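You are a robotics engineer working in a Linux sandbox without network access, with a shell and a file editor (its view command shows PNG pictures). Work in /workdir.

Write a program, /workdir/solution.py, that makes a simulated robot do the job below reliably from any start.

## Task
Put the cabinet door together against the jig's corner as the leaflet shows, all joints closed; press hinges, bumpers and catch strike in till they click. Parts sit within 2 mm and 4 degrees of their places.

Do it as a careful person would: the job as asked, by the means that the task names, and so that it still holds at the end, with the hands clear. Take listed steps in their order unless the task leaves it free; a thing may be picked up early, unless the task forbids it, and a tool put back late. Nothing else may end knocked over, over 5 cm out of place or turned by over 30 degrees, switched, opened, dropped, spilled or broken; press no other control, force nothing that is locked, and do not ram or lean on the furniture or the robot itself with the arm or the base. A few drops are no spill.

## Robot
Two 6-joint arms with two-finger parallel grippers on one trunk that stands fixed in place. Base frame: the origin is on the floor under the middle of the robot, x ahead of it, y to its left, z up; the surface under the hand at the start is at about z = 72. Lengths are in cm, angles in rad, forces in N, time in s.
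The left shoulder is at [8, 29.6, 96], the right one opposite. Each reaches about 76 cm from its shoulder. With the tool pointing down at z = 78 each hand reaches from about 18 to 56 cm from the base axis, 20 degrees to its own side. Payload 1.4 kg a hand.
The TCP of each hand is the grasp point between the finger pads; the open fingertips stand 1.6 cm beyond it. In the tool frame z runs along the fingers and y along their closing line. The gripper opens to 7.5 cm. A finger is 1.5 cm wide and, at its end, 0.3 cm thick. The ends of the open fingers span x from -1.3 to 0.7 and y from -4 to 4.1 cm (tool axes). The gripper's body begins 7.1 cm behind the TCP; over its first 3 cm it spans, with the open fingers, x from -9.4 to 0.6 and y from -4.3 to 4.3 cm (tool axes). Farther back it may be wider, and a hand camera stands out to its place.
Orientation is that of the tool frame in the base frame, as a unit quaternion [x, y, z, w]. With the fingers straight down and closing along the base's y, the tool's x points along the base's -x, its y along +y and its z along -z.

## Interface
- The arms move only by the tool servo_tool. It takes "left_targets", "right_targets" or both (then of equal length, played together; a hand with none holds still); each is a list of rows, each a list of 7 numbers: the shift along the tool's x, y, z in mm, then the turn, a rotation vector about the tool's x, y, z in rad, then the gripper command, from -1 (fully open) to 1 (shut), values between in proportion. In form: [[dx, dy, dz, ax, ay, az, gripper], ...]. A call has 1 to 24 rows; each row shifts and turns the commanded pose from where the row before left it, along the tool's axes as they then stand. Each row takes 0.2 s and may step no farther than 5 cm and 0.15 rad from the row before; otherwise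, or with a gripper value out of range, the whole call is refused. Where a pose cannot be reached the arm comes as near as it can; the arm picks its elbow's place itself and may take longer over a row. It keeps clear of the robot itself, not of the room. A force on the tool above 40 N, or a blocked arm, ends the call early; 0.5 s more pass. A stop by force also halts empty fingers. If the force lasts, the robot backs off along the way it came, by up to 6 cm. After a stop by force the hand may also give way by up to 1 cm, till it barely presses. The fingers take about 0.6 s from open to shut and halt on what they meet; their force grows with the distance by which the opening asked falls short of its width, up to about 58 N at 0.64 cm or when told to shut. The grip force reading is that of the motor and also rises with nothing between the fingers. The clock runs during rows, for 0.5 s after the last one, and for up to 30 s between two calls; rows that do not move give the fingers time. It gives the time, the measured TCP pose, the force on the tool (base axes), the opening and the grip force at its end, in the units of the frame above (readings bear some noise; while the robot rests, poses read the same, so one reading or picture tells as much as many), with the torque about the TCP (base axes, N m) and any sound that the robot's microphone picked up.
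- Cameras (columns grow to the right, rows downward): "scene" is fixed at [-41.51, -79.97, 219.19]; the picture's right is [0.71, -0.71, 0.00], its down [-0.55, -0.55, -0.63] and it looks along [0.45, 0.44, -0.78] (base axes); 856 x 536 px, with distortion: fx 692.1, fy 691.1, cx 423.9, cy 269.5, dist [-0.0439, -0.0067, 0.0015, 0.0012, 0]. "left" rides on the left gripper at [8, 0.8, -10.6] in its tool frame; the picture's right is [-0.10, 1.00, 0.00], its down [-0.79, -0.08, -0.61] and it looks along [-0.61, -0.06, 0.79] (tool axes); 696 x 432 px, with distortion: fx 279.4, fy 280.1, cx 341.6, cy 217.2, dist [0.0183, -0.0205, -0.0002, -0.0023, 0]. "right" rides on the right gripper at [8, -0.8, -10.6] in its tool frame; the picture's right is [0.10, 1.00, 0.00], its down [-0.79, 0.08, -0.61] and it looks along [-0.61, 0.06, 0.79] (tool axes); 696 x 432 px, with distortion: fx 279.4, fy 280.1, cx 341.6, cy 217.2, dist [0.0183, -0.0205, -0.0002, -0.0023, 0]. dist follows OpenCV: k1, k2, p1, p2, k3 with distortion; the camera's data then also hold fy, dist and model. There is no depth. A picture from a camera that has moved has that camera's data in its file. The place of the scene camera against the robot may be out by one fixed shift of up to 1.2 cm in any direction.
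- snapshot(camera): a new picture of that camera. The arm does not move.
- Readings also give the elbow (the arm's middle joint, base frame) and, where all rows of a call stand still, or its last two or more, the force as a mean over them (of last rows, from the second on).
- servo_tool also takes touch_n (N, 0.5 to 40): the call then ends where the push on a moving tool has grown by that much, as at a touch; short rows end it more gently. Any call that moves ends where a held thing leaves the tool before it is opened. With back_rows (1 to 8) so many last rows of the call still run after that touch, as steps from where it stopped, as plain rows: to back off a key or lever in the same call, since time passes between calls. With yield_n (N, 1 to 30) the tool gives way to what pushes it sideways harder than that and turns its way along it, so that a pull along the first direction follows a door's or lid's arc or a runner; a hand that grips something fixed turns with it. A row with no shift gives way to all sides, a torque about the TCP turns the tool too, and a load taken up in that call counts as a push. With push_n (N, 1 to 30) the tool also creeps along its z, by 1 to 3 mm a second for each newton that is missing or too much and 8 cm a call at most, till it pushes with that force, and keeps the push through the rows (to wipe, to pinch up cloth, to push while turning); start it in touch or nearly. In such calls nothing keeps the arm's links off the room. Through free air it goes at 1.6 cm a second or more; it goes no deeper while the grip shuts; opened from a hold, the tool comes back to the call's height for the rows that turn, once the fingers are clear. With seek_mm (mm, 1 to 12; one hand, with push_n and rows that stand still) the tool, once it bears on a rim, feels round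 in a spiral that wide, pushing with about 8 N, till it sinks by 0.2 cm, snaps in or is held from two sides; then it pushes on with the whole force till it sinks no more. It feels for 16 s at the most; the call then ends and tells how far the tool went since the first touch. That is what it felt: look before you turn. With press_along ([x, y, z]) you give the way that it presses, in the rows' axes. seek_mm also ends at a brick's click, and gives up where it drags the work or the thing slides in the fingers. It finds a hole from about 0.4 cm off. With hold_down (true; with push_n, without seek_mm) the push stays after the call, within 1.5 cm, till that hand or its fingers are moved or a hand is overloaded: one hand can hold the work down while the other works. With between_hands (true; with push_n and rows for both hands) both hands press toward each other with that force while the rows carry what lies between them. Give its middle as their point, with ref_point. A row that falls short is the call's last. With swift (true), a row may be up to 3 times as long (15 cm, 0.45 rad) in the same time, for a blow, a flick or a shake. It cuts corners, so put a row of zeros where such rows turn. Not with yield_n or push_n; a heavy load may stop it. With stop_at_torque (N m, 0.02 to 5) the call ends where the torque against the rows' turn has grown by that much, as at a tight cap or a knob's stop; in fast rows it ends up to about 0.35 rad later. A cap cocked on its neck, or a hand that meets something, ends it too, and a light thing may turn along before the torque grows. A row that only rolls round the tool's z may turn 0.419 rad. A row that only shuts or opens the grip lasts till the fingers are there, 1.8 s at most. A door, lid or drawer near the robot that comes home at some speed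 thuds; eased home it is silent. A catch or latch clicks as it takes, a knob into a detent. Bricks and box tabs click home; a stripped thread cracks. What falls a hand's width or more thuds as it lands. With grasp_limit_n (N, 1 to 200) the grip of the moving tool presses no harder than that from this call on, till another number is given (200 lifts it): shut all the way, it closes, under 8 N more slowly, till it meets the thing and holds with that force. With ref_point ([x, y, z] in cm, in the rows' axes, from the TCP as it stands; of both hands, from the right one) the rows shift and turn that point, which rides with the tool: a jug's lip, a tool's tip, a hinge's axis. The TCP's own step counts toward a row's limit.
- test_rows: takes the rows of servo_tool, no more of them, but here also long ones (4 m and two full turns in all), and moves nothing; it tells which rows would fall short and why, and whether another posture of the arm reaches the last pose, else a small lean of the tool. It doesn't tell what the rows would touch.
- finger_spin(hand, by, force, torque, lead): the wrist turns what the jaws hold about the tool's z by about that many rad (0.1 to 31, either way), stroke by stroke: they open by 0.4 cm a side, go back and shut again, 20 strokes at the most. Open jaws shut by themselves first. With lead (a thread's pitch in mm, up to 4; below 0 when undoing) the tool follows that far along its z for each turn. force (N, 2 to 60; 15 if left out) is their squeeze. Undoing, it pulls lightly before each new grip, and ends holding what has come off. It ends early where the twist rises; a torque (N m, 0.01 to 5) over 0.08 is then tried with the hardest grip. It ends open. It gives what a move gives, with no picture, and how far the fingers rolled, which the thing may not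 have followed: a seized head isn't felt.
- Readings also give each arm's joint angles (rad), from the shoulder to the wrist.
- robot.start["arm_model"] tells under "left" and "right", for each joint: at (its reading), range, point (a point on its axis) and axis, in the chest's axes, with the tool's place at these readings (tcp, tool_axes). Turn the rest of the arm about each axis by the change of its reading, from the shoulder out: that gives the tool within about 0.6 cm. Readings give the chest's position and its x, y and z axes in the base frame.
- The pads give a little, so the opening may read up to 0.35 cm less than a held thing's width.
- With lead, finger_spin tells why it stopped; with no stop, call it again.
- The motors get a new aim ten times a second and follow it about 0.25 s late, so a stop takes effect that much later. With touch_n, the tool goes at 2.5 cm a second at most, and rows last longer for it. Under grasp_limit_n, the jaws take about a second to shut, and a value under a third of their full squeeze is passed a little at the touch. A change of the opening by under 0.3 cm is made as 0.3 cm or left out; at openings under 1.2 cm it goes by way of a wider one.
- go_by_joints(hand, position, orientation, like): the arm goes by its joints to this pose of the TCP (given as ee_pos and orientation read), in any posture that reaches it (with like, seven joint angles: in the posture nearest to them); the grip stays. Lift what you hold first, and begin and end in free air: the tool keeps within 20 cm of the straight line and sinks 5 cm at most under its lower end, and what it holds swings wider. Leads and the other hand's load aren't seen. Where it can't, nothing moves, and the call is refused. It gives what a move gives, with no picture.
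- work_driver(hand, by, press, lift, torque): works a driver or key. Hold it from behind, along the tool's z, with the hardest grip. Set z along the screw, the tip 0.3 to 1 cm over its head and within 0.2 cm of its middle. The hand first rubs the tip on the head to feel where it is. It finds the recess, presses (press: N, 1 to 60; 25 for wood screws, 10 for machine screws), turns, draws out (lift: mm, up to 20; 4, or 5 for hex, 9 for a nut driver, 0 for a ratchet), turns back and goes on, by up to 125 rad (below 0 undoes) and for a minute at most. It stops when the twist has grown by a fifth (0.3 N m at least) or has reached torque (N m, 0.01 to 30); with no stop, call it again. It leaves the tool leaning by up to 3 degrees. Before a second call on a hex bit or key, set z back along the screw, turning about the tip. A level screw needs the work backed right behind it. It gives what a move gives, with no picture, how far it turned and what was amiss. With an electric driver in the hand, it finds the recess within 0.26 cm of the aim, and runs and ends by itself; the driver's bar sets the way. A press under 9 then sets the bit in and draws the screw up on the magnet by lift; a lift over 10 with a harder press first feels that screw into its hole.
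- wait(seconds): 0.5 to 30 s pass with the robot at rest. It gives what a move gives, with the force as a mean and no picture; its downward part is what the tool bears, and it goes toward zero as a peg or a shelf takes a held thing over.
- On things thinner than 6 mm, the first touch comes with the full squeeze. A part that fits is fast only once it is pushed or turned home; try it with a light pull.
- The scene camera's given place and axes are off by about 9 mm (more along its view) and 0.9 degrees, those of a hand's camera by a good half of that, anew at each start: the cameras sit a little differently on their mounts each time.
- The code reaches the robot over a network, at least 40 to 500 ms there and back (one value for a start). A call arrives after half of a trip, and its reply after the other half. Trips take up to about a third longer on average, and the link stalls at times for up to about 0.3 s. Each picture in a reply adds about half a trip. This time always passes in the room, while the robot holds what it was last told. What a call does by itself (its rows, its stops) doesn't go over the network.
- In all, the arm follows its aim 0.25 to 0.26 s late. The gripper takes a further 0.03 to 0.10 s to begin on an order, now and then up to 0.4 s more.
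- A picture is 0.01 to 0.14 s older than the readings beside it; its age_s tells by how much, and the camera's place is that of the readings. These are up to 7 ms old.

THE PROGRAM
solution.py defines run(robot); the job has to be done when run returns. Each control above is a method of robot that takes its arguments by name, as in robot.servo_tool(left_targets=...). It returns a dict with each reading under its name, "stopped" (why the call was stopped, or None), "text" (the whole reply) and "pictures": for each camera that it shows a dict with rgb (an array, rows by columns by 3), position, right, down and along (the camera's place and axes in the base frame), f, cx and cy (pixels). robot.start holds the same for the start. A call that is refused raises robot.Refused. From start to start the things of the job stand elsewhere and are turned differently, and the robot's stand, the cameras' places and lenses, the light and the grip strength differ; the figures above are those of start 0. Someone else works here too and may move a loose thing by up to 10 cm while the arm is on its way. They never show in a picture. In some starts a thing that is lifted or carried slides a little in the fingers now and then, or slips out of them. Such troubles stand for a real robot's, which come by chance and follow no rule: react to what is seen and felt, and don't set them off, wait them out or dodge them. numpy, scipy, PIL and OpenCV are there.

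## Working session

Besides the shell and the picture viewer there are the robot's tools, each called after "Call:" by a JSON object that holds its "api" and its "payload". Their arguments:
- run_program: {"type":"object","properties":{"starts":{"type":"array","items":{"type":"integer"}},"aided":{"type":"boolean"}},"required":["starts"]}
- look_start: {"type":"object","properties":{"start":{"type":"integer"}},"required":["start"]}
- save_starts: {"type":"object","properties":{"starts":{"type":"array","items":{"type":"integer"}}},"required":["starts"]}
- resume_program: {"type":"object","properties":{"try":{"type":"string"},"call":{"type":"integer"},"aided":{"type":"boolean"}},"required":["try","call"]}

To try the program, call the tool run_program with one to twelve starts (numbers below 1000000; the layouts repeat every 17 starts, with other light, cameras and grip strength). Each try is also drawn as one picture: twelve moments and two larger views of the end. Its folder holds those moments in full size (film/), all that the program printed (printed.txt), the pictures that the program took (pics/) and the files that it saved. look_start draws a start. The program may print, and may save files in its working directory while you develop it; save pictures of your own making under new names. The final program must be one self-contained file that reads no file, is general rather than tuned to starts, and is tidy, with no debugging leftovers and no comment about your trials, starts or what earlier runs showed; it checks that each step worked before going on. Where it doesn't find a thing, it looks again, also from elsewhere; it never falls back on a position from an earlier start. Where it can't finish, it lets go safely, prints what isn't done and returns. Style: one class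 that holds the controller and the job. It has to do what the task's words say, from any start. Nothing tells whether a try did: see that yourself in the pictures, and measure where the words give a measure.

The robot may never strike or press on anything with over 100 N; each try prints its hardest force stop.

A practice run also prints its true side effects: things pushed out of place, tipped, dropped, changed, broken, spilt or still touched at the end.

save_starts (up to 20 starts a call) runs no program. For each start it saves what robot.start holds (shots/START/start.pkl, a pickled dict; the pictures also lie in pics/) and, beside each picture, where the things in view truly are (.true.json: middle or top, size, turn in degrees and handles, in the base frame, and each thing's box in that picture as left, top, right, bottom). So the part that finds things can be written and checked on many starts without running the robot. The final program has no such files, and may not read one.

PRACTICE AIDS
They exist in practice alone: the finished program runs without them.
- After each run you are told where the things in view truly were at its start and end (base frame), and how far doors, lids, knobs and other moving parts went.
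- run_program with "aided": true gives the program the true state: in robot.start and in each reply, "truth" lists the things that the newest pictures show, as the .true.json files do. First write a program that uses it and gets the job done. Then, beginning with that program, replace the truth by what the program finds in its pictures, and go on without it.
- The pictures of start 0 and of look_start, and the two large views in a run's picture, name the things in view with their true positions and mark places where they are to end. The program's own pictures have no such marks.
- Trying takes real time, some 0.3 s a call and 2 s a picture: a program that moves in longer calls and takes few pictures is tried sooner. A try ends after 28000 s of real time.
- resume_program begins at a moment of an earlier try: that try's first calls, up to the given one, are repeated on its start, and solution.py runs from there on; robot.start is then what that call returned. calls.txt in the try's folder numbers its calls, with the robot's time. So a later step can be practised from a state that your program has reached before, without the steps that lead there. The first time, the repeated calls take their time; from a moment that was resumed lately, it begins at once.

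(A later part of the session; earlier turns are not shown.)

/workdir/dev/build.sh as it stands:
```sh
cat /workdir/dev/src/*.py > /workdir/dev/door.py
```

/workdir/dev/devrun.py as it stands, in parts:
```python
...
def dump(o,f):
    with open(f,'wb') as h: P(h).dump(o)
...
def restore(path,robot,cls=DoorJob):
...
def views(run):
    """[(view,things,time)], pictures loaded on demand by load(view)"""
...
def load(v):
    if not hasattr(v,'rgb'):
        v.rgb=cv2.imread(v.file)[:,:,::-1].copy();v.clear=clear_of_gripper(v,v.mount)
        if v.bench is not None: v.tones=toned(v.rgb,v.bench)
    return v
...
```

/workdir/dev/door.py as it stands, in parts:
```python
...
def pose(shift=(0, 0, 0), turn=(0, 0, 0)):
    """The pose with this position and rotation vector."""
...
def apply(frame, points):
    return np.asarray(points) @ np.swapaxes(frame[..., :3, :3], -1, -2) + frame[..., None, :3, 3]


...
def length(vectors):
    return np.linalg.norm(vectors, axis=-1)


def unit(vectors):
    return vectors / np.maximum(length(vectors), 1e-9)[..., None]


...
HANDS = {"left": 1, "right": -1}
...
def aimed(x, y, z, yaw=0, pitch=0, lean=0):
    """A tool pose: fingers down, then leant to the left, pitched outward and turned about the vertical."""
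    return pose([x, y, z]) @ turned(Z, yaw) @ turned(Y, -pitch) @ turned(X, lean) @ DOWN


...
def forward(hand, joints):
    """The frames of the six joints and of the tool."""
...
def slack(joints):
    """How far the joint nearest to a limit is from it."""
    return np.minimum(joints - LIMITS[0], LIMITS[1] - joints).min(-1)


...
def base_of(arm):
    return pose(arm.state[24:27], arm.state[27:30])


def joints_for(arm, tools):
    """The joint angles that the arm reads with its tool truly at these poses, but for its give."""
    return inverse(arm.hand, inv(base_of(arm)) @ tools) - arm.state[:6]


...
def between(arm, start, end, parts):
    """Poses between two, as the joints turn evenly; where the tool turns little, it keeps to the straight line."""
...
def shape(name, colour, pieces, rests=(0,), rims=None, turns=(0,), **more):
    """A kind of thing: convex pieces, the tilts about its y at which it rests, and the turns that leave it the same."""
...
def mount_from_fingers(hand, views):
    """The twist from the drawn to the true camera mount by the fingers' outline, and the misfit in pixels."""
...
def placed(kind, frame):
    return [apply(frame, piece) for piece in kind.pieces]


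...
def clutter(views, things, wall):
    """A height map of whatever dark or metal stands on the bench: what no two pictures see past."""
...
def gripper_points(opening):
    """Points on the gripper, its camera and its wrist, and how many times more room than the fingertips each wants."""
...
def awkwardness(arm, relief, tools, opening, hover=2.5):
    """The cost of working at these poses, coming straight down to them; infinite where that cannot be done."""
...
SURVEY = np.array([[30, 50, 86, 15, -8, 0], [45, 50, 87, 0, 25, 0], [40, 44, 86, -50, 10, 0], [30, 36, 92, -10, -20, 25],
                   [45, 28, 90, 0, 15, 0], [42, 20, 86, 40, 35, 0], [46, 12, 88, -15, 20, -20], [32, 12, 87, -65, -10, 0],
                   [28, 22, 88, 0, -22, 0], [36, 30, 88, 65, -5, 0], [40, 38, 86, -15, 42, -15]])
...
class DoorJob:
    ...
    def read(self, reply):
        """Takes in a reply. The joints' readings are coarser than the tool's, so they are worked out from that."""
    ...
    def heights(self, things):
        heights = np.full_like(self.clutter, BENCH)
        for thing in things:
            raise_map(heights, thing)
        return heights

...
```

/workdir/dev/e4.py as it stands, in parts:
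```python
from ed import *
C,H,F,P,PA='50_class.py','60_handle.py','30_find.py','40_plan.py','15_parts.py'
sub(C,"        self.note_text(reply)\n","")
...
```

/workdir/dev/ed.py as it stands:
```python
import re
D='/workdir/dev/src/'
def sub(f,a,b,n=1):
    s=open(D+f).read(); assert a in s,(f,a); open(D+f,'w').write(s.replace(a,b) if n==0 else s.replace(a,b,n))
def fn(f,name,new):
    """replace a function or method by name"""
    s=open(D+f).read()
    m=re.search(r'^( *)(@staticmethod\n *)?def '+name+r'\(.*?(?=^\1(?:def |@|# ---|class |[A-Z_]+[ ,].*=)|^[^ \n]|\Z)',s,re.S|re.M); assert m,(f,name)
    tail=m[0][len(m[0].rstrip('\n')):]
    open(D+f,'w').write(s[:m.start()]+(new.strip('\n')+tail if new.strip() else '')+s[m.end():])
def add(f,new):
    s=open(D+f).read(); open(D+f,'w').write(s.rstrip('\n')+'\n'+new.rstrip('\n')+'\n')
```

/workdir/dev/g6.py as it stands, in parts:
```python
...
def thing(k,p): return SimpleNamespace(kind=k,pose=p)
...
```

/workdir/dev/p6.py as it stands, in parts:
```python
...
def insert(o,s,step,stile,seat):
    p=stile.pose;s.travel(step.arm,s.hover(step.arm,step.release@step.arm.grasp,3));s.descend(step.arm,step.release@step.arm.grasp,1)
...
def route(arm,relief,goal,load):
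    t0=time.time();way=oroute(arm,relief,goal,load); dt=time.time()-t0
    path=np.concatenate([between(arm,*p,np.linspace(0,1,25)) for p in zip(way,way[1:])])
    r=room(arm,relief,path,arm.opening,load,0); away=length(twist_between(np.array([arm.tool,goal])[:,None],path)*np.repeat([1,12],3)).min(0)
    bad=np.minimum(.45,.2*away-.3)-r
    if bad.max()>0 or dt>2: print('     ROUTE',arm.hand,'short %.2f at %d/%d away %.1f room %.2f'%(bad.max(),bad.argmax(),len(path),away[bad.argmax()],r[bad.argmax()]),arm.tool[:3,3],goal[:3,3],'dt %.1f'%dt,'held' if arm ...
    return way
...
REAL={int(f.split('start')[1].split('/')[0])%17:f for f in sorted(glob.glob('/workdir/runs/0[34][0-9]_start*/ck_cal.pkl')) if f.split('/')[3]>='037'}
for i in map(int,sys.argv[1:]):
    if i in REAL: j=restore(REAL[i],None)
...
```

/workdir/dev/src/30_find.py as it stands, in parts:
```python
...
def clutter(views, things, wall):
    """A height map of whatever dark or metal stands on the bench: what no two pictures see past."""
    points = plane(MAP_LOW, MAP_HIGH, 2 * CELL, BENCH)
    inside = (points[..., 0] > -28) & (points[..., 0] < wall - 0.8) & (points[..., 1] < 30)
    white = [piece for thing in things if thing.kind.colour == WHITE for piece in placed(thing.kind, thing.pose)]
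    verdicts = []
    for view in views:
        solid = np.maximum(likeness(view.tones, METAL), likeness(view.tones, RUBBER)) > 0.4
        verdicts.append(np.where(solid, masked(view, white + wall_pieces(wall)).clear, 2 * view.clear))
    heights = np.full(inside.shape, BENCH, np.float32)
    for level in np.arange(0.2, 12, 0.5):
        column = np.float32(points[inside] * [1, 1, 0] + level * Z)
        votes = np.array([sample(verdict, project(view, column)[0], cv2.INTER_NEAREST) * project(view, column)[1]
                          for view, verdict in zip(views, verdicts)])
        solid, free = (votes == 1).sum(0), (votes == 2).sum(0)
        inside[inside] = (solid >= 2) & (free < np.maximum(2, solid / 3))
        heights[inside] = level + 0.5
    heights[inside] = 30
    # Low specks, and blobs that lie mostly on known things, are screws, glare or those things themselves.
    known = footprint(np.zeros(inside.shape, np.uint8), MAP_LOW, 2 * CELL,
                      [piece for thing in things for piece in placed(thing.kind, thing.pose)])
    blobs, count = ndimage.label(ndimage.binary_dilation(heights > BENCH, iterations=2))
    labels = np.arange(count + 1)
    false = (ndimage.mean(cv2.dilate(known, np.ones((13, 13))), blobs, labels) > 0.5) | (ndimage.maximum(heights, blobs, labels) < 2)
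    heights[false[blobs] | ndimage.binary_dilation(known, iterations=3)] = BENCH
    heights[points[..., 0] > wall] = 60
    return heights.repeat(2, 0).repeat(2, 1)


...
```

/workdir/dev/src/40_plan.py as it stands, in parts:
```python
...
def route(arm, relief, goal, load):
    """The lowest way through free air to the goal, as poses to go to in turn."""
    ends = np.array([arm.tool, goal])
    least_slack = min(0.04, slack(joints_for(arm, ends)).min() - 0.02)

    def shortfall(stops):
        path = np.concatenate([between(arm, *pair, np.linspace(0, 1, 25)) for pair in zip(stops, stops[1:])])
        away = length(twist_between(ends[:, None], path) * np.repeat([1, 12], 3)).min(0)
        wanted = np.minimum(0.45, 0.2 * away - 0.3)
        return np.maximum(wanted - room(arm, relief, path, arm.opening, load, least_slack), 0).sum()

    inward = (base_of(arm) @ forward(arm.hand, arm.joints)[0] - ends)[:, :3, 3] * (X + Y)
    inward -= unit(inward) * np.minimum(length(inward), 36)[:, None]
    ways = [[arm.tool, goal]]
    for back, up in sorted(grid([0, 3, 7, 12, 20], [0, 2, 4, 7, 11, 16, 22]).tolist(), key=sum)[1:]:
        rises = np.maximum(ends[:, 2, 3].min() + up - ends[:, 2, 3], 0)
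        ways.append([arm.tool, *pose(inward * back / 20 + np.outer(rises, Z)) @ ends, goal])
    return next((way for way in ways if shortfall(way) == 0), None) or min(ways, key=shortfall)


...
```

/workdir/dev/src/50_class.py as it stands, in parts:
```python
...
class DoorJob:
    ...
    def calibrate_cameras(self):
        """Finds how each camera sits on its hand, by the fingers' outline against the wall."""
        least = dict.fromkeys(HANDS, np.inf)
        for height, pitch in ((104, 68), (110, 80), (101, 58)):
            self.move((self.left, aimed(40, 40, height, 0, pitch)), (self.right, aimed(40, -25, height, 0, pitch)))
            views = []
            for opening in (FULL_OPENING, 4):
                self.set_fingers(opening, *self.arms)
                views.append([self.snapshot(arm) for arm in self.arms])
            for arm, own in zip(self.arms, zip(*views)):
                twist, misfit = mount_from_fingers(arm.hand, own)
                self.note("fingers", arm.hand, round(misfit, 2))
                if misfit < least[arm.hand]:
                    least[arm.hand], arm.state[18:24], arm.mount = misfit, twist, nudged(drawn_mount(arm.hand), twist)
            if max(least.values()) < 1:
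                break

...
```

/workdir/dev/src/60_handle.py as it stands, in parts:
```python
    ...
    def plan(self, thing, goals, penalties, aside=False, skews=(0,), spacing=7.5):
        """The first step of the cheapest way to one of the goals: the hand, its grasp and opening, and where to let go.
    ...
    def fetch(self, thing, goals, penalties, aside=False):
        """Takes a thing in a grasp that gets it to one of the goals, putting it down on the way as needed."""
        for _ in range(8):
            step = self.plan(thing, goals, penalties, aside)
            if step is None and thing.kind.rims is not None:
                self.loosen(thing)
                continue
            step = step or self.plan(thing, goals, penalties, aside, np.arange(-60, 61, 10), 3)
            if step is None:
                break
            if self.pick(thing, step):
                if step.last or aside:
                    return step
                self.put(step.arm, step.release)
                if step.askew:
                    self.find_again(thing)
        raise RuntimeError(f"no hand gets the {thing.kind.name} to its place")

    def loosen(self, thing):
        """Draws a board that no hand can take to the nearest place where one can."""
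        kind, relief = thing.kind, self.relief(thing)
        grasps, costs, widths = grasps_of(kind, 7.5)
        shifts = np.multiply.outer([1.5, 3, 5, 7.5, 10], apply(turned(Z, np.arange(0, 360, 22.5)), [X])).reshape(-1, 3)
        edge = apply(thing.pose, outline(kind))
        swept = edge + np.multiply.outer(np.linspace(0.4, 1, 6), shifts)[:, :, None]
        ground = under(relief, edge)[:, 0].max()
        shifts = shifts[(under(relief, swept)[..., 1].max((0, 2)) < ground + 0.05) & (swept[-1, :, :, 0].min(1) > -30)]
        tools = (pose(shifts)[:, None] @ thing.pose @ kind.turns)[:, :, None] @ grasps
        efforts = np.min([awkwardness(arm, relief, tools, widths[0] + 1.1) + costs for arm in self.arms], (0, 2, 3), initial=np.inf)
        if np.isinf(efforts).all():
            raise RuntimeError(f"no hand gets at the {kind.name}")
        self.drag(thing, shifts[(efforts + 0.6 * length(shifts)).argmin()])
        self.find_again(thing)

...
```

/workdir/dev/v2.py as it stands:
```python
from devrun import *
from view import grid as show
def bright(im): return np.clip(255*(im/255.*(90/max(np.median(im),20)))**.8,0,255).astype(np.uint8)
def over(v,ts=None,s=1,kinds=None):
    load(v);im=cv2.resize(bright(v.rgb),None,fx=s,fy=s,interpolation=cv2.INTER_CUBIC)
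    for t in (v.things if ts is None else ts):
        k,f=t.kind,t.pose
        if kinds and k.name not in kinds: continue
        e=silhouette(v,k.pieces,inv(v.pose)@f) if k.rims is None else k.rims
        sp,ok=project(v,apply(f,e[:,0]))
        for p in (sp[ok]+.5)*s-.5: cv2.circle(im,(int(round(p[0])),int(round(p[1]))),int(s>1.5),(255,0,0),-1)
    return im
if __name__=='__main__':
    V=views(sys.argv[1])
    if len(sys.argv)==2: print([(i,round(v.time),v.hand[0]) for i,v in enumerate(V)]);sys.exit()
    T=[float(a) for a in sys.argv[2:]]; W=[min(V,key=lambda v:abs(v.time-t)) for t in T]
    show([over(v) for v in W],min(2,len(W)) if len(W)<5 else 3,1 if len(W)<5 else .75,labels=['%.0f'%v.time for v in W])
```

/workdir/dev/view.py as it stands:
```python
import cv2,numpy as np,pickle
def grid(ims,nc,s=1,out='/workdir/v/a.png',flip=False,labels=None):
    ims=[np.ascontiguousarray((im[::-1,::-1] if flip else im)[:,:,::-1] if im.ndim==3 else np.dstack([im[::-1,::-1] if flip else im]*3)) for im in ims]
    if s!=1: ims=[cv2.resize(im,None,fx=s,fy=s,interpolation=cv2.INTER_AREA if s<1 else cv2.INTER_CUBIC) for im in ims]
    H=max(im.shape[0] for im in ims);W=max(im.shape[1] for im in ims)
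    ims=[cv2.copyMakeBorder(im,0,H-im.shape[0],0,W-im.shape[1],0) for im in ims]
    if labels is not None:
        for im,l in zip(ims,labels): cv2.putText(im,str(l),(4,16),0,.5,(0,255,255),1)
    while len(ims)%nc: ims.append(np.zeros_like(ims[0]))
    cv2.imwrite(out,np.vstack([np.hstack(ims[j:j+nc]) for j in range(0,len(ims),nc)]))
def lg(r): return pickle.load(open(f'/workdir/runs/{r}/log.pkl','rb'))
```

```bash
cd /workdir/dev && cat > e5.py <<'E'
from ed import *
H='60_handle.py'
sub(H,'''        for _ in range(8):
            step = self.plan(thing, goals, penalties, aside)
            if step is None and thing.kind.rims is not None:
                self.loosen(thing)
''','''        for count in range(8):
            step = self.plan(thing, goals, penalties, aside)
            if step is None and thing.kind.rims is not None:
                self.loosen(thing, 1.5 + count)
''')
sub(H,'''    def loosen(self, thing):
        """Draws a board that no hand can take to the nearest place where one can."""''','''    def loosen(self, thing, least):
        """Draws a board that no hand can take, by at least this much, to the nearest place where one can."""''')
sub(H,"np.multiply.outer([1.5, 3, 5, 7.5, 10], apply","np.multiply.outer(least + np.array([0, 1.5, 3.5, 6, 8.5]), apply")
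E
python3 e5.py; sh build.sh; cat > t5.py <<'E'
from devrun import *
for r in ('34','35','36','37','39','42','43','45','50'):
    try: j=restore(f'/workdir/runs/037_start{r}/ck_cal.pkl',None)
    except FileNotFoundError: print('no',r); continue
    vs=j.left.views+j.right.views+[load(v) for v in views('037_start'+r) if v.bench is not None][:7]
    j.clutter=clutter(vs,j.things,j.wall)
    vv=views('037_start'+r)[:4]
    print(r,[round(mount_from_fingers(h,[load(v) for v in vv if v.hand==h])[1],2) for h in HANDS])
    for a in j.arms: a.views=[]
    d=dict(j.__dict__);d.pop('troubles');dump((0,d),f'cache/cal{int(r)%17}.pkl')
E
python3 t5.py; python3 - <<'E'
s=open('/workdir/dev/p6.py').read()
s=s.replace("for i in map(int,sys.argv[1:]):","REAL={**{int(f[9:-4]):f for f in glob.glob('cache/cal*.pkl')},**{k:f for k,f in REAL.items() if f.split('/')[3]>='040'}}\nfor i in map(int,sys.argv[1:]):")
s=s.replace("bad.max()>0 or dt>2","bad.max()>0.1 or dt>4")
open('/workdir/dev/p6.py','w').write(s)
E
cat > /tmp/b.py <<'E'
import sys; sys.path.insert(0,'/workdir/dev')
from devrun import *
for hand,off in (('left',0),('right',-50)):
  arm=SimpleNamespace(hand=hand,state=np.zeros(30))
  for shift in ([0,0,0],[1,-4,3],[-2,4,5]):
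    st=[aimed(40,40 if off==0 else -25,104,0,68)]+[pose([0,off,0])@pose(shift)@aimed(*r) for r in SURVEY]
    print(hand,[round(apply(between(arm,a,b,np.linspace(0,1,30)),gripper_points(0)[0])[...,2].min(),1).item() for a,b in zip(st,st[1:])],slack(joints_for(arm,np.array(st))).min().round(2))
  print([slack(joints_for(arm,aimed(40,40 if off==0 else -25,h,0,p))).round(2) for h,p in ((104, 68), (110, 80), (101, 58))])
E
python3 /tmp/b.py
```

```text
34 [np.float64(0.17), np.float64(0.21)]
35 [np.float64(0.14), np.float64(0.19)]
36 [np.float64(0.18), np.float64(0.2)]
37 [np.float64(0.15), np.float64(0.21)]
39 [np.float64(0.25), np.float64(0.21)]
no 42
43 [np.float64(0.17), np.float64(0.15)]
45 [np.float64(0.14), np.float64(0.17)]
50 [np.float64(0.21), np.float64(0.15)]
left [84.3, 83.8, 84.3, 84.3, 87.7, 84.4, 84.1, 84.5, 85.3, 85.9, 84.2] 0.27
left [87.3, 86.8, 87.3, 87.3, 90.7, 87.4, 87.1, 87.5, 88.3, 89.0, 87.2] 0.09
left [89.3, 88.9, 89.3, 89.3, 92.8, 89.4, 89.2, 89.6, 90.3, 90.9, 89.3] 0.14
[np.float64(0.7), np.float64(0.7), np.float64(0.78)]
right [84.3, 83.9, 84.3, 84.3, 87.9, 84.4, 84.2, 84.6, 85.3, 85.9, 84.3] 0.3
right [87.3, 86.9, 87.3, 87.3, 90.8, 87.4, 87.2, 87.6, 88.3, 88.9, 87.3] 0.17
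right [89.3, 88.9, 89.3, 89.3, 93.0, 89.4, 89.3, 89.8, 90.3, 90.9, 89.3] 0.09
[np.float64(0.65), np.float64(0.66), np.float64(0.73)]
```

```bash
cd /workdir/dev && python3 - <<'E'
from ed import *
sub('50_class.py',"max(least.values()) < 1:","max(least.values()) < 0.6:")
E
sh build.sh; (python3 p6.py 0 2 3 4 5 6 7 8 > o1.txt 2>&1 &  python3 p6.py 9 10 11 12 13 14 15 16 > o2.txt 2>&1; wait); cat o1.txt o2.txt | cut -c1-150 | grep  "layout\|ROUTE\|FAIL\|cpu\|DRAG\|Error\|UNREACH\|OFF"
```

```text
Still running in the background as job /tmp/bash_jobs.1000/694de4728260 (pid 10263).
```

```bash
cat /tmp/bash_jobs.1000/694de4728260/stdout | sed 's/  */ /g' | awk '/ROUTE/{ if ($4+0<0.35) {n++; next} } {print}' | head -90
```

```text
layout 0 (46.4, 23.8) real
 ROUTE right short 1.45 at 5/25 away 10.1 room -1.00 [-20.726 -73.654 20.164] [-26.468 -36.181 7.086] dt 1.3 
 ROUTE right short 1.21 at 27/75 away 2.5 room -1.00 [-20.799 -73.68 20.167] [-23.201 -51.779 7.003] dt 1.5 
 DRAG [0. 1.5 0. ]
 ROUTE right short 0.45 at 45/75 away 11.1 room 0.00 [ -9.625 -26.433 12.299] [-20.775 -73.737 20.159] dt 1.4 
 ROUTE right short 0.80 at 2/75 away 0.7 room -0.97 [-20.695 -73.652 20.158] [ 14.766 -43.999 5.998] dt 1.4 
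 ROUTE right short 0.38 at 45/75 away 11.7 room 0.07 [ -9.009 -27.103 12.695] [-20.775 -73.737 20.159] dt 1.5 
 ROUTE right short 1.45 at 29/75 away 4.8 room -1.00 [-20.755 -73.712 20.158] [ 3.853 -60.275 6.909] dt 1.5 
 ROUTE right short 0.45 at 46/75 away 7.4 room 0.00 [ -9.107 -21.057 7.311] [-20.775 -73.737 20.159] dt 1.4 
 ROUTE right short 1.45 at 32/75 away 10.7 room -1.00 [-20.712 -73.594 20.167] [ -0.527 -50.736 4.295] dt 1.5 
cpu 139 calls 577 t 1315
layout 2 (56.4, 18.8) real
cpu 114 calls 596 t 1336
layout 3 (61.4, 18.8) real
cpu 110 calls 599 t 1353
layout 4 (51.4, 13.8) 
 ROUTE right short 0.70 at 24/25 away 0.0 room -1.00 [ -1.499 -37.436 5.407] [-25.4 -63.8 19.4] dt 1.4 
 ROUTE right short 0.70 at 0/25 away 0.0 room -1.00 [-25.369 -63.764 19.398] [ -9.101 -30.064 4.915] dt 1.3 
 ROUTE right short 0.70 at 24/25 away 0.0 room -1.00 [ -2.953 -26.355 6.827] [-25.4 -63.8 19.4] dt 1.4 
 ROUTE right short 0.70 at 0/25 away 0.0 room -1.00 [-25.39 -63.787 19.4 ] [-16.968 -50.65 6.584] dt 1.3 
 ROUTE right short 0.70 at 24/25 away 0.0 room -1.00 [-19.015 -15.435 5.99 ] [-25.4 -63.8 19.4] dt 1.3 
 ROUTE right short 0.70 at 24/25 away 0.0 room -1.00 [-16.47 -25.662 6.996] [-25.4 -63.8 19.4] dt 1.4 
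 ROUTE right short 0.70 at 24/25 away 0.0 room -1.00 [-2.083 -6.01 11.495] [-25.4 -63.8 19.4] dt 1.1 
 ROUTE right short 0.70 at 24/25 away 0.0 room -1.00 [-13.912 -13.842 7.263] [-25.4 -63.8 19.4] dt 0.9 
 ROUTE right short 1.45 at 8/25 away 17.9 room -1.00 [-25.406 -63.759 19.408] [ 16.555 -38.54 4.315] dt 1.5 
 ROUTE right short 0.70 at 24/25 away 0.0 room -1.00 [-15.787 -25.372 12.218] [-25.4 -63.8 19.4] dt 1.1 
cpu 131 calls 612 t 1369
layout 5 (46.4, 28.8) real
 ROUTE right short 0.87 at 71/75 away 0.8 room -1.00 [-15.756 -51.488 19.604] [-21.139 -78.687 19.994] dt 1.3 
 ROUTE right short 0.85 at 3/75 away 1.0 room -0.96 [-21.045 -78.582 19.994] [-12.917 -53.764 5.642] dt 1.3 
 ROUTE right short 1.45 at 45/75 away 12.5 room -1.00 [-11.034 -14.24 5.813] [-21.139 -78.687 19.994] dt 1.3 
 ROUTE left short 0.49 at 6/75 away 3.9 room -0.04 [-15.492 7.044 6.384] [-21.8 -14.482 5.984] dt 1.5 held
 ROUTE right short 1.45 at 32/75 away 10.9 room -1.00 [-21.078 -78.59 19.998] [ 4.588 -59.757 6.01 ] dt 1.4 
 ROUTE right short 1.45 at 44/75 away 14.0 room -1.00 [-10.803 -26.733 12.697] [-21.139 -78.687 19.994] dt 1.4 
 ROUTE right short 1.45 at 31/75 away 11.5 room -1.00 [-21.06 -78.57 19.996] [ 8.271 -48.746 6.257] dt 1.5 
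 ROUTE right short 1.45 at 14/25 away 26.8 room -1.00 [-10.706 -26.889 12.698] [-21.139 -78.687 19.994] dt 1.4 
 ROUTE right short 1.45 at 4/25 away 3.8 room -1.00 [-21.115 -78.658 19.992] [-22.743 -63.308 6.892] dt 1.4 
 ROUTE right short 1.45 at 17/25 away 20.1 room -1.00 [-21.349 -14.317 8.389] [-21.139 -78.687 19.994] dt 1.3 
 ROUTE right short 1.45 at 3/25 away 5.0 room -1.00 [-21.046 -78.589 19.993] [ 0.622 -44.896 6.345] dt 1.4 
 ROUTE right short 1.45 at 45/75 away 12.3 room -1.00 [-16.129 -18.197 11.349] [-21.139 -78.687 19.994] dt 1.4 
 ROUTE right short 0.87 at 71/75 away 0.9 room -1.00 [-21.129 -78.639 19.996] [-21.139 -78.687 19.994] dt 1.1 
cpu 114 calls 552 t 1212
layout 6 (46.4, 13.8) 
 ROUTE left short 1.45 at 9/25 away 14.7 room -1.00 [-21.503 20.918 5.603] [-21.508 25.246 6.5 ] dt 1.4 
cpu 137 calls 642 t 1467
layout 7 (51.4, 13.8) 
 ROUTE right short 0.70 at 24/25 away 0.0 room -1.00 [-23.585 -14.822 6.031] [-25.4 -63.8 19.4] dt 1.2 
 ROUTE right short 0.70 at 24/25 away 0.0 room -1.00 [ -2.951 -26.355 6.827] [-25.4 -63.8 19.4] dt 1.3 
 ROUTE right short 0.70 at 0/25 away 0.0 room -1.00 [-25.39 -63.787 19.4 ] [-17.5 -35.46 6.85] dt 1.5 
 ROUTE right short 0.70 at 24/25 away 0.0 room -1.00 [-19.563 -14.096 5.932] [-25.4 -63.8 19.4] dt 1.6 
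 ROUTE right short 0.70 at 24/25 away 0.0 room -1.00 [-2.083 -6.01 11.495] [-25.4 -63.8 19.4] dt 1.0 
 ROUTE right short 0.70 at 24/25 away 0.0 room -1.00 [-14.666 -14.388 7.186] [-25.4 -63.8 19.4] dt 1.5 
 ROUTE right short 1.45 at 4/25 away 7.6 room -1.00 [-25.383 -63.782 19.402] [ 13.703 -45.354 5.021] dt 1.7 
 ROUTE right short 0.70 at 24/25 away 0.0 room -1.00 [-15.787 -25.372 12.218] [-25.4 -63.8 19.4] dt 1.7 
cpu 111 calls 577 t 1277
layout 8 (51.4, 28.8) 
 ROUTE right short 1.45 at 19/25 away 11.9 room -1.00 [-23.585 -29.822 6.031] [-25.4 -78.8 19.4] dt 1.3 
 ROUTE right short 1.45 at 3/25 away 5.3 room -1.00 [-25.358 -78.755 19.401] [-15.929 -44.677 5.671] dt 1.3 
 ROUTE right short 1.45 at 14/25 away 28.2 room -1.00 [-15.461 -14.172 5.814] [-25.4 -78.8 19.4] dt 1.5 
 ROUTE right short 1.45 at 3/25 away 4.4 room -1.00 [-25.37 -78.768 19.401] [-21.607 -59.764 6.617] dt 1.3 
 ROUTE right short 1.45 at 14/25 away 27.2 room -1.00 [-14.009 -27.104 12.694] [-25.4 -78.8 19.4] dt 1.3 
 ROUTE right short 1.45 at 3/25 away 5.4 room -1.00 [-25.317 -78.712 19.398] [ 9.222 -50.514 5.794] dt 1.5 
 ROUTE right short 1.45 at 12/25 away 29.4 room -1.00 [-13.281 -26.753 12.698] [-25.4 -78.8 19.4] dt 1.4 
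 ROUTE right short 1.45 at 3/25 away 5.3 room -1.00 [-25.318 -78.713 19.398] [ -0.837 -46.029 6.4 ] dt 1.5 
 ROUTE right short 1.45 at 17/25 away 19.4 room -1.00 [-14.201 -20.784 7.223] [-25.4 -78.8 19.4] dt 1.1 
 ROUTE right short 1.45 at 2/25 away 4.6 room -1.00 [-25.354 -78.751 19.401] [ 11.78 -41.948 4.244] dt 1.2 
 ROUTE right short 1.45 at 14/25 away 26.3 room -1.00 [-18.179 -17.746 12.177] [-25.4 -78.8 19.4] dt 1.4 
 ROUTE right short 0.71 at 12/25 away 0.0 room -1.00 [-25.369 -78.764 19.398] [-25.4 -78.8 19.4] dt 1.4 
cpu 124 calls 529 t 1173
layout 9 (51.4, 28.8) real
 ROUTE right short 1.45 at 2/25 away 4.4 room -1.00 [ -1.326 -60.569 6.256] [-24.869 -78.568 19.555] dt 1.3 
 ROUTE right short 1.45 at 5/25 away 7.5 room -1.00 [-24.847 -78.496 19.563] [-15.989 -50.386 5.935] dt 1.4 
 ROUTE right short 1.45 at 15/25 away 22.2 room -1.00 [-14.096 -23.062 6.572] [-24.869 -78.568 19.555] dt 1.4 
 ROUTE right short 1.11 at 6/75 away 2.1 room -1.00 [-24.857 -78.541 19.555] [ 7.671 -55.573 5.823] dt 1.4 
 ROUTE right short 1.45 at 16/25 away 20.8 room -1.00 [-13.293 -26.741 13.071] [-24.869 -78.568 19.555] dt 1.7 
 ROUTE right short 1.45 at 4/25 away 4.7 room -1.00 [-24.775 -78.458 19.555] [-11.755 -60.244 6.191] dt 1.4 
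 ROUTE right short 1.45 at 16/25 away 21.8 room -1.00 [-14.01 -27.104 12.694] [-24.869 -78.568 19.555] dt 1.3 
 ROUTE right short 1.14 at 7/75 away 2.2 room -1.00 [-24.849 -78.533 19.555] [ 15.118 -48.969 5.148] dt 1.2 
 ROUTE right short 0.70 at 24/25 away 0.0 room -1.00 [-14.511 -20.587 7.217] [-24.869 -78.568 19.555] dt 1.4 
 ROUTE right short 1.15 at 8/75 away 2.2 room -1.00 [-24.797 -78.436 19.56 ] [ 15.996 -44.433 4.287] dt 1.3 
 ROUTE right short 1.45 at 17/25 away 18.2 room -1.00 [-18.226 -17.719 12.176] [-24.869 -78.568 19.555] dt 1.3 
 ROUTE right short 0.71 at 12/25 away 0.0 room -1.00 [-24.847 -78.531 19.555] [-24.869 -78.568 19.555] dt 1.1 
cpu 139 calls 593 t 1305
layout 10 (56.4, 33.8) 
 ROUTE right short 1.45 at 42/75 away 18.2 room -1.00 [-28.585 -34.822 6.031] [-30.4 -83.8 19.4] dt 1.4 
 ROUTE right short 1.45 at 3/25 away 4.9 room -1.00 [-30.381 -83.733 19.407] [-23.285 -51.708 5.99 ] dt 1.4 
 ROUTE right short 1.45 at 41/75 away 18.8 room -1.00 [-16.119 -22.764 7.057] [-30.4 -83.8 19.4] dt 1.3 
 ROUTE right short 1.45 at 29/75 away 6.6 room -1.00 [-30.366 -83.762 19.399] [ -9.55 -62.416 7.03 ] dt 1.2 
 ROUTE right short 1.45 at 11/25 away 22.7 room -1.00 [-16.507 -40.666 10.196] [-30.4 -83.8 19.4] dt 1.3 
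 ROUTE right short 1.45 at 28/75 away 4.4 room -1.00 [-30.317 -83.713 19.398] [ 9.687 -52.647 5.862] dt 1.3 
```

```bash
cd /workdir/dev && cat > t6.py <<'E'
from v2 import *
ims=[];labs=[]
for i in (0,5,9,11):
    j=restore(f'cache/cal{i}.pkl',None)
    c=j.clutter
    im=cv2.applyColorMap((np.clip((c+0.6)/14,0,1)**.5*255).astype(np.uint8),cv2.COLORMAP_VIRIDIS)[...,::-1].copy()
    for t in j.things:
        for p in placed(t.kind,t.pose):
            cv2.polylines(im,[cv2.convexHull(np.round((p[:,1::-1]-MAP_LOW[::-1])/CELL).astype(np.int32))],True,(255,255,255),1)
    ims.append(im[::-1,::-1][:,500:].copy());labs.append(str(i))
a=np.hstack([np.vstack(ims[:2]),np.vstack(ims[2:])]);a=cv2.resize(a,None,fx=.6,fy=.6,interpolation=cv2.INTER_AREA)
b=[cv2.imread(f)[:,:,::-1] for f in ('/workdir/shots/5/pics/000_right.png','/workdir/shots/11/pics/000_right.png')]
b=cv2.resize(np.vstack(b),None,fx=a.shape[0]/864,fy=a.shape[0]/864)
cv2.imwrite('/workdir/v/a.png',np.hstack([a,b[:a.shape[0]]])[:,:,::-1])
E
ls ../shots/5/pics; python3 t6.py; python3 - <<'E'
import json
for s in (5,11):
    d=json.load(open(f'/workdir/shots/{s}/pics/000_scene.true.json'))
    for t in (d if isinstance(d,list) else d.get('things',d)):
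        if not any(k in str(t.get('name')) for k in('plank','rail','stile','hinge','bumper','strike')): print(s,{k:v for k,v in t.items() if k!='box'})
E
```

```text
000_left.json
000_left.png
000_left.true.json
000_right.json
000_right.png
000_right.true.json
000_scene.json
000_scene.png
000_scene.true.json
5 {'name': 'cabinet leg', 'centre': [45.2, -34.8, 75.7], 'size': [3.2, 3.2, 7.4], 'yaw': -90.0, 'tilt': 0, 'foot_top_z': [72.0, 79.4]}
5 {'name': 'cabinet leg', 'centre': [45.2, -41.2, 75.7], 'size': [3.2, 3.2, 7.4], 'yaw': -90.0, 'tilt': 0, 'foot_top_z': [72.0, 79.4]}
5 {'name': 'leg socket', 'centre': [36.5, -43.5, 74.0], 'size': [5.2, 5.2, 4.0], 'yaw': -82.0, 'tilt': 0, 'foot_top_z': [72.0, 76.0]}
5 {'name': 'cabinet leg', 'centre': [45.2, -47.6, 75.7], 'size': [3.2, 3.2, 7.4], 'yaw': -90.0, 'tilt': 0, 'foot_top_z': [72.0, 79.4]}
5 {'name': 'leg socket', 'centre': [27.5, -43.5, 74.0], 'size': [5.2, 5.2, 4.0], 'yaw': -97.0, 'tilt': 0, 'foot_top_z': [72.0, 76.0]}
11 {'name': 'door leaflet', 'centre': [58.4, 22.5, 85.3], 'size': [42.0, 19.3, 26.5], 'yaw': -90.0, 'tilt': 0, 'foot_top_z': [72.0, 98.5]}
11 {'name': 'cabinet leg', 'centre': [45.2, -29.8, 75.7], 'size': [3.2, 3.2, 7.4], 'yaw': -90.0, 'tilt': 0, 'foot_top_z': [72.0, 79.4]}
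```

View /workdir/v/a.png

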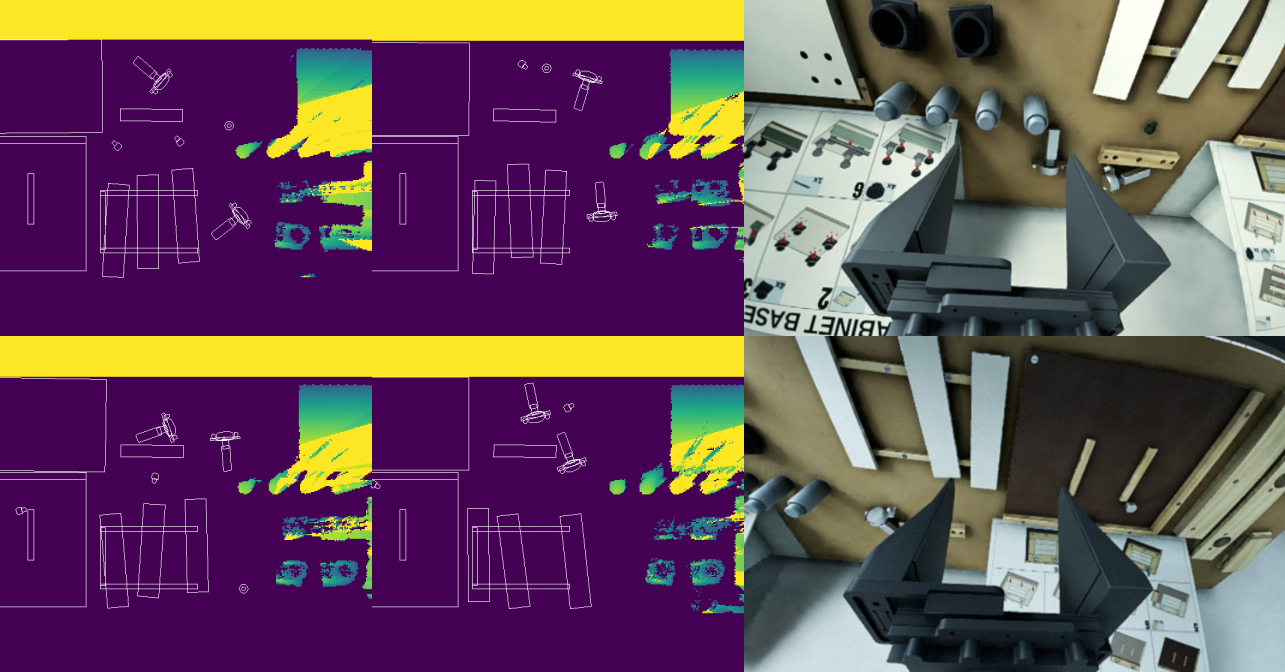

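```bash
cd /workdir/dev && python3 - <<'E'
from ed import *
sub('30_find.py',"    heights[inside] = 30\n","")
sub('30_find.py',"    heights[points[..., 0] > wall] = 60\n","""    # What is tall near the wall leans on it, as the leaflets do.
    heights[np.logical_or.accumulate((heights > 12) & (points[..., 0] > wall - 17))] = 30
    heights[points[..., 0] > wall] = 60
""")
E
sh build.sh; python3 t5.py >/dev/null; python3 t6.py; cat o1.txt o2.txt | sed 's/  */ /g' | cut -c1-150 | grep  "layout\|ROUTE\|FAIL\|DRAG\|Error\|UNREACH\|OFF" | grep -v " 19\.[3-9]\| 20\.[01]" | awk '/ROUTE/{ if ($4+0<0.3) {n++; next} } {print}'
```

```text
layout 0 (46.4, 23.8) real
 DRAG [0. 1.5 0. ]
layout 2 (56.4, 18.8) real
layout 3 (61.4, 18.8) real
layout 4 (51.4, 13.8) 
layout 5 (46.4, 28.8) real
 ROUTE left short 0.49 at 6/75 away 3.9 room -0.04 [-15.492 7.044 6.384] [-21.8 -14.482 5.984] dt 1.5 held
layout 6 (46.4, 13.8) 
 ROUTE left short 1.45 at 9/25 away 14.7 room -1.00 [-21.503 20.918 5.603] [-21.508 25.246 6.5 ] dt 1.4 
layout 7 (51.4, 13.8) 
layout 8 (51.4, 28.8) 
layout 9 (51.4, 28.8) real
layout 10 (56.4, 33.8) 
layout 11 (46.4, 33.8) real
layout 12 (51.4, 23.8) 
 ROUTE right short 0.92 at 1/25 away 1.1 room -1.00 [ 8.183 -39.926 5.6 ] [-16.975 -55.877 4.604] dt 1.1 held
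layout 13 (51.4, 23.8) 
 DRAG [-1.061 1.061 0. ]
layout 14 (51.4, 23.8) 
 DRAG [-1.5 0. 0. ]
 DRAG [-0.957 2.31 0. ]
 DRAG [-4.619 -1.913 0. ]
 ROUTE left short 0.70 at 0/75 away 0.0 room -1.00 [-2.143 22.354 1.509] [ 3.731 21.339 11.974] dt 1.4 
layout 15 (51.4, 33.8) 
layout 16 (51.4, 23.8) real
```

View /workdir/v/a.png

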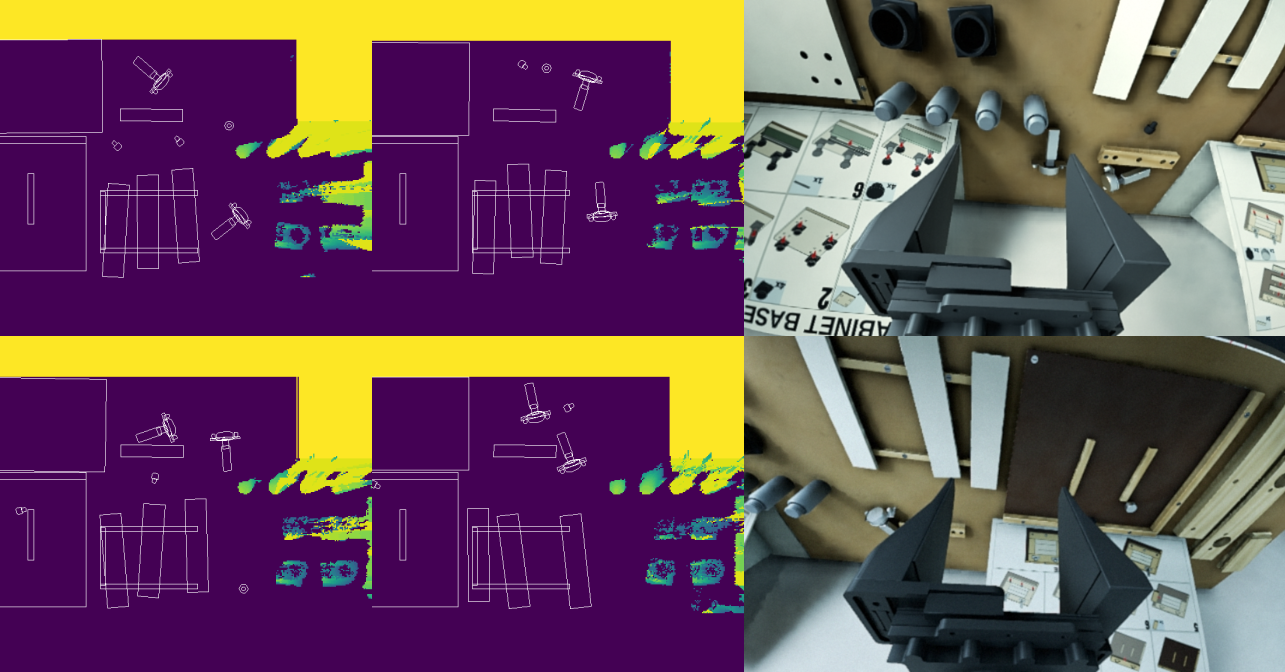

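```bash
cd /workdir/dev && python3 - <<'E'
from ed import *
sub('40_plan.py','''    inward = (base_of(arm) @ forward(arm.hand, arm.joints)[0] - ends)[:, :3, 3] * (X + Y)
    inward -= unit(inward) * np.minimum(length(inward), 36)[:, None]
''','''    to_shoulder = (base_of(arm) @ forward(arm.hand, arm.joints)[0] - ends)[:, :3, 3] * (X + Y)
    to_ease = to_shoulder - 36 * unit(to_shoulder)
''')
sub('40_plan.py','pose(inward * back / 20','pose(to_ease * back / 20')
E
sh build.sh; grep -A22 "layout 14" o2.txt | sed 's/  */ /g' | cut -c1-170; (python3 p6.py 6 > o3.txt 2>&1 &  python3 p6.py 5 > o4.txt 2>&1; wait); cat o3.txt o4.txt | sed 's/  */ /g' | cut -c1-150 | grep  "layout\|ROUTE\|FAIL\|DRAG\|Error\|UNREACH\|OFF"; python3 -c "
import pickle
for r in pickle.load(open('lay.pkl','rb'))[14]: print(r)" | grep "rail\|stile"
```

```text
layout 14 (51.4, 23.8) 
 [0] plan bumper l 32.5 = 1.6+0.0+1.1+29.8 stage [-21.5 22.8 0.1] 0.0 z [ 0. -0. -1.] [ 0. -0. -1.] cam -0.0 -0.0 w 1.4 1.9 
 ROUTE right short 1.45 at 20/25 away 9.4 room -1.00 [-23.585 -24.822 6.031] [-25.4 -73.8 19.4] dt 1.5 
 [49] plan bumper l 33.6 = 2.4+0.0+1.4+29.9 stage [-1.5 22.8 0.1] 0.0 z [ 0.07 0.11 -0.99] [-0.07 0.11 -0.99] cam 0.1 0.1 w 1.4 0.6 
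 [94] plan hinge stile l 3.7 = 1.1+1.4+1.1+0.0 GOAL [ -7.5 -14.6 1.6] 1.0 z [ 0. -0. -1.] [-0. -0. -1.] cam -0.0 -0.0 w 5.5 1.9 
 [188] plan rail l 6.0 = 2.2+2.6+1.2+0.0 GOAL [-12.7 -3.5 1. ] 1.0 z [ 0.01 0.26 -0.97] [-0.26 0. -0.97] cam 0.3 0.3 w 5.0 1.9 
 [188] plan rail l 6.0 = 2.2+2.6+1.2+0.0 GOAL [-12.7 -3.5 1. ] 1.0 z [ 0.01 0.26 -0.97] [-0.26 0. -0.97] cam 0.3 0.3 w 5.0 1.9 
 [263] plan plank r 4.6 = 1.2+2.3+1.2+0.0 GOAL [ -9. -15.3 0.9] 1.0 z [ 0.26 0.01 -0.97] [ 0. 0.26 -0.97] cam -0.3 -0.3 w 4.4 1.9 
 [263] plan plank r 4.5 = 1.1+2.2+1.1+0.0 GOAL [ -9. -15.3 0.9] 1.0 z [ 0.38 0.03 -0.92] [ 0. 0.38 -0.92] cam -0.4 -0.4 w 4.4 1.9 
 [263] plan plank r 4.5 = 1.1+2.2+1.1+0.0 GOAL [ -9. -15.3 0.9] 1.0 z [ 0.38 0.03 -0.92] [ 0. 0.38 -0.92] cam -0.4 -0.4 w 4.4 1.9 
 [263] plan plank r 4.5 = 1.1+2.2+1.1+0.0 GOAL [ -9. -15.3 0.9] 1.0 z [ 0.38 0.03 -0.92] [ 0. 0.38 -0.92] cam -0.4 -0.4 w 4.4 1.9 
 ROUTE right short 1.45 at 3/25 away 5.5 room -1.00 [-25.358 -73.755 19.401] [-14.285 -35.094 5.99 ] dt 1.4 
 [344] plan plank r 4.8 = 1.2+2.3+1.3+0.0 GOAL [-13. -15.3 0.9] 1.0 z [ 0.26 0.01 -0.97] [ 0. 0.26 -0.97] cam -0.3 -0.3 w 4.4 1.9 
 [344] plan plank r 4.4 = 1.1+1.8+1.5+0.0 GOAL [-13. -15.3 0.9] 1.0 z [ 0.26 0.02 -0.97] [ 0. 0.26 -0.97] cam -0.3 -0.3 w 4.4 1.9 
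 [344] plan plank r 4.8 = 1.2+2.3+1.3+0.0 GOAL [-13. -15.3 0.9] 1.0 z [ 0.26 0.01 -0.97] [ 0. 0.26 -0.97] cam -0.3 -0.3 w 4.4 1.9 
 [419] plan plank l inf = inf+7.4+inf+0.0 GOAL [-16.2 -16.9 0.9] 1.0 z [ 0.71 0.05 -0.71] [-0. -0.71 -0.71] cam 0.7 0.7 w 4.4 0.6 
 DRAG [-1.5 0. 0. ]
 [419] fingertips 1 [ 0.07 -0.25 -0.97] 4.3
 [448] plan plank l inf = inf+7.4+inf+0.0 GOAL [-16.2 -16.9 0.9] 1.0 z [ 0.71 0.05 -0.71] [-0. -0.71 -0.71] cam 0.7 0.7 w 4.4 0.6 
 DRAG [-0.957 2.31 0. ]
 [448] fingertips 1 [ 0.13 0.22 -0.97] 4.1
 [476] plan plank r 9.7 = 4.2+4.2+1.3+0.0 GOAL [-16.2 -16.9 0.9] 1.0 z [ 0. 0. -1.] [ 0. 0. -1.] cam -0.0 -0.0 w 4.4 0.6 
 DRAG [-4.619 -1.913 0. ]
layout 6 (46.4, 13.8) 
 ROUTE right short 0.20 at 27/75 away 3.1 room 0.12 [-20.442 -63.825 19.404] [ -9.09 -30.055 4.915] dt 1.5 
 ROUTE right short 0.34 at 47/75 away 3.5 room 0.06 [ -2.774 -26.575 6.861] [-20.4 -63.8 19.4] dt 1.4 
 ROUTE right short 0.20 at 47/75 away 4.8 room 0.25 [-19.333 -13.751 6.054] [-20.4 -63.8 19.4] dt 1.3 
 ROUTE right short 0.21 at 48/75 away 3.2 room 0.12 [-19.006 13.76 6.169] [-20.4 -63.8 19.4] dt 1.6 
 ROUTE right short 0.20 at 47/75 away 4.1 room 0.25 [ -9.879 -14.511 7.153] [-20.4 -63.8 19.4] dt 1.5 
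 ROUTE right short 1.45 at 31/75 away 10.6 room -1.00 [-20.351 -63.748 19.4 ] [ 11.501 -36.152 5.85 ] dt 1.6 
layout 5 (46.4, 28.8) real
 ROUTE right short 0.33 at 38/75 away 21.7 room 0.12 [-21.046 -78.589 19.993] [ 0.622 -44.896 6.345] dt 1.2 
('catch stile', array([-13.95,   8.55,   0.3 ]), 1.0, 0)
('rail', array([-16.35,  27.65,   0.3 ]), -92.0, 0)
('rail', array([ 8.35, 26.45,  0.3 ]), -78.0, 0)
('hinge stile', array([-14.05,  17.25,   0.3 ]), -2.0, 0)
```

```bash
cd /workdir/dev && python3 - <<'E'
from ed import *
H='60_handle.py'
sub(H,"self.loosen(thing, 1.5 + count)","self.loosen(thing, goals, 1.5 + count)")
sub(H,'''    def loosen(self, thing, least):
        """Draws a board that no hand can take, by at least this much, to the nearest place where one can."""''','''    def loosen(self, thing, goals, least):
        """Draws a board that no hand can take to a goal, by at least this much, to the nearest place where one can."""''')
sub(H,'''        efforts = np.min([awkwardness(arm, relief, tools, widths[0] + 1.1) + costs for arm in self.arms], (0, 2, 3), initial=np.inf)
''','''        ends = (goals[:, None] @ kind.turns).reshape(-1, 1, 4, 4) @ grasps
        efforts = np.min([awkwardness(arm, relief, tools, widths[0] + 1.1) + costs
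                          + awkwardness(arm, relief, ends, widths[0] + 0.35).min(0, initial=15) for arm in self.arms],
                         (0, 2, 3), initial=np.inf)
''')
E
sh build.sh; (timeout 300 python3 p6.py 14 > o3.txt 2>&1 &  timeout 300 python3 p6.py 0 > o4.txt 2>&1; wait); cat o3.txt o4.txt | sed 's/  */ /g' | cut -c1-150 | grep  "layout\|FAIL\|DRAG\|Error\|UNREACH\|OFF\|cpu"; cat ../solution.py; cp -r src src_bak7
```

```text
layout 14 (51.4, 23.8) 
 DRAG [1.5 0. 0. ]
 DRAG [-5. 0. 0.]
cpu 124 calls 577 t 1278
layout 0 (46.4, 23.8) real
 DRAG [0. 1.5 0. ]
cpu 115 calls 570 t 1282
import sys; sys.path.insert(0,'/workdir/dev')
from devrun import *
def run(robot): whole(robot)
```

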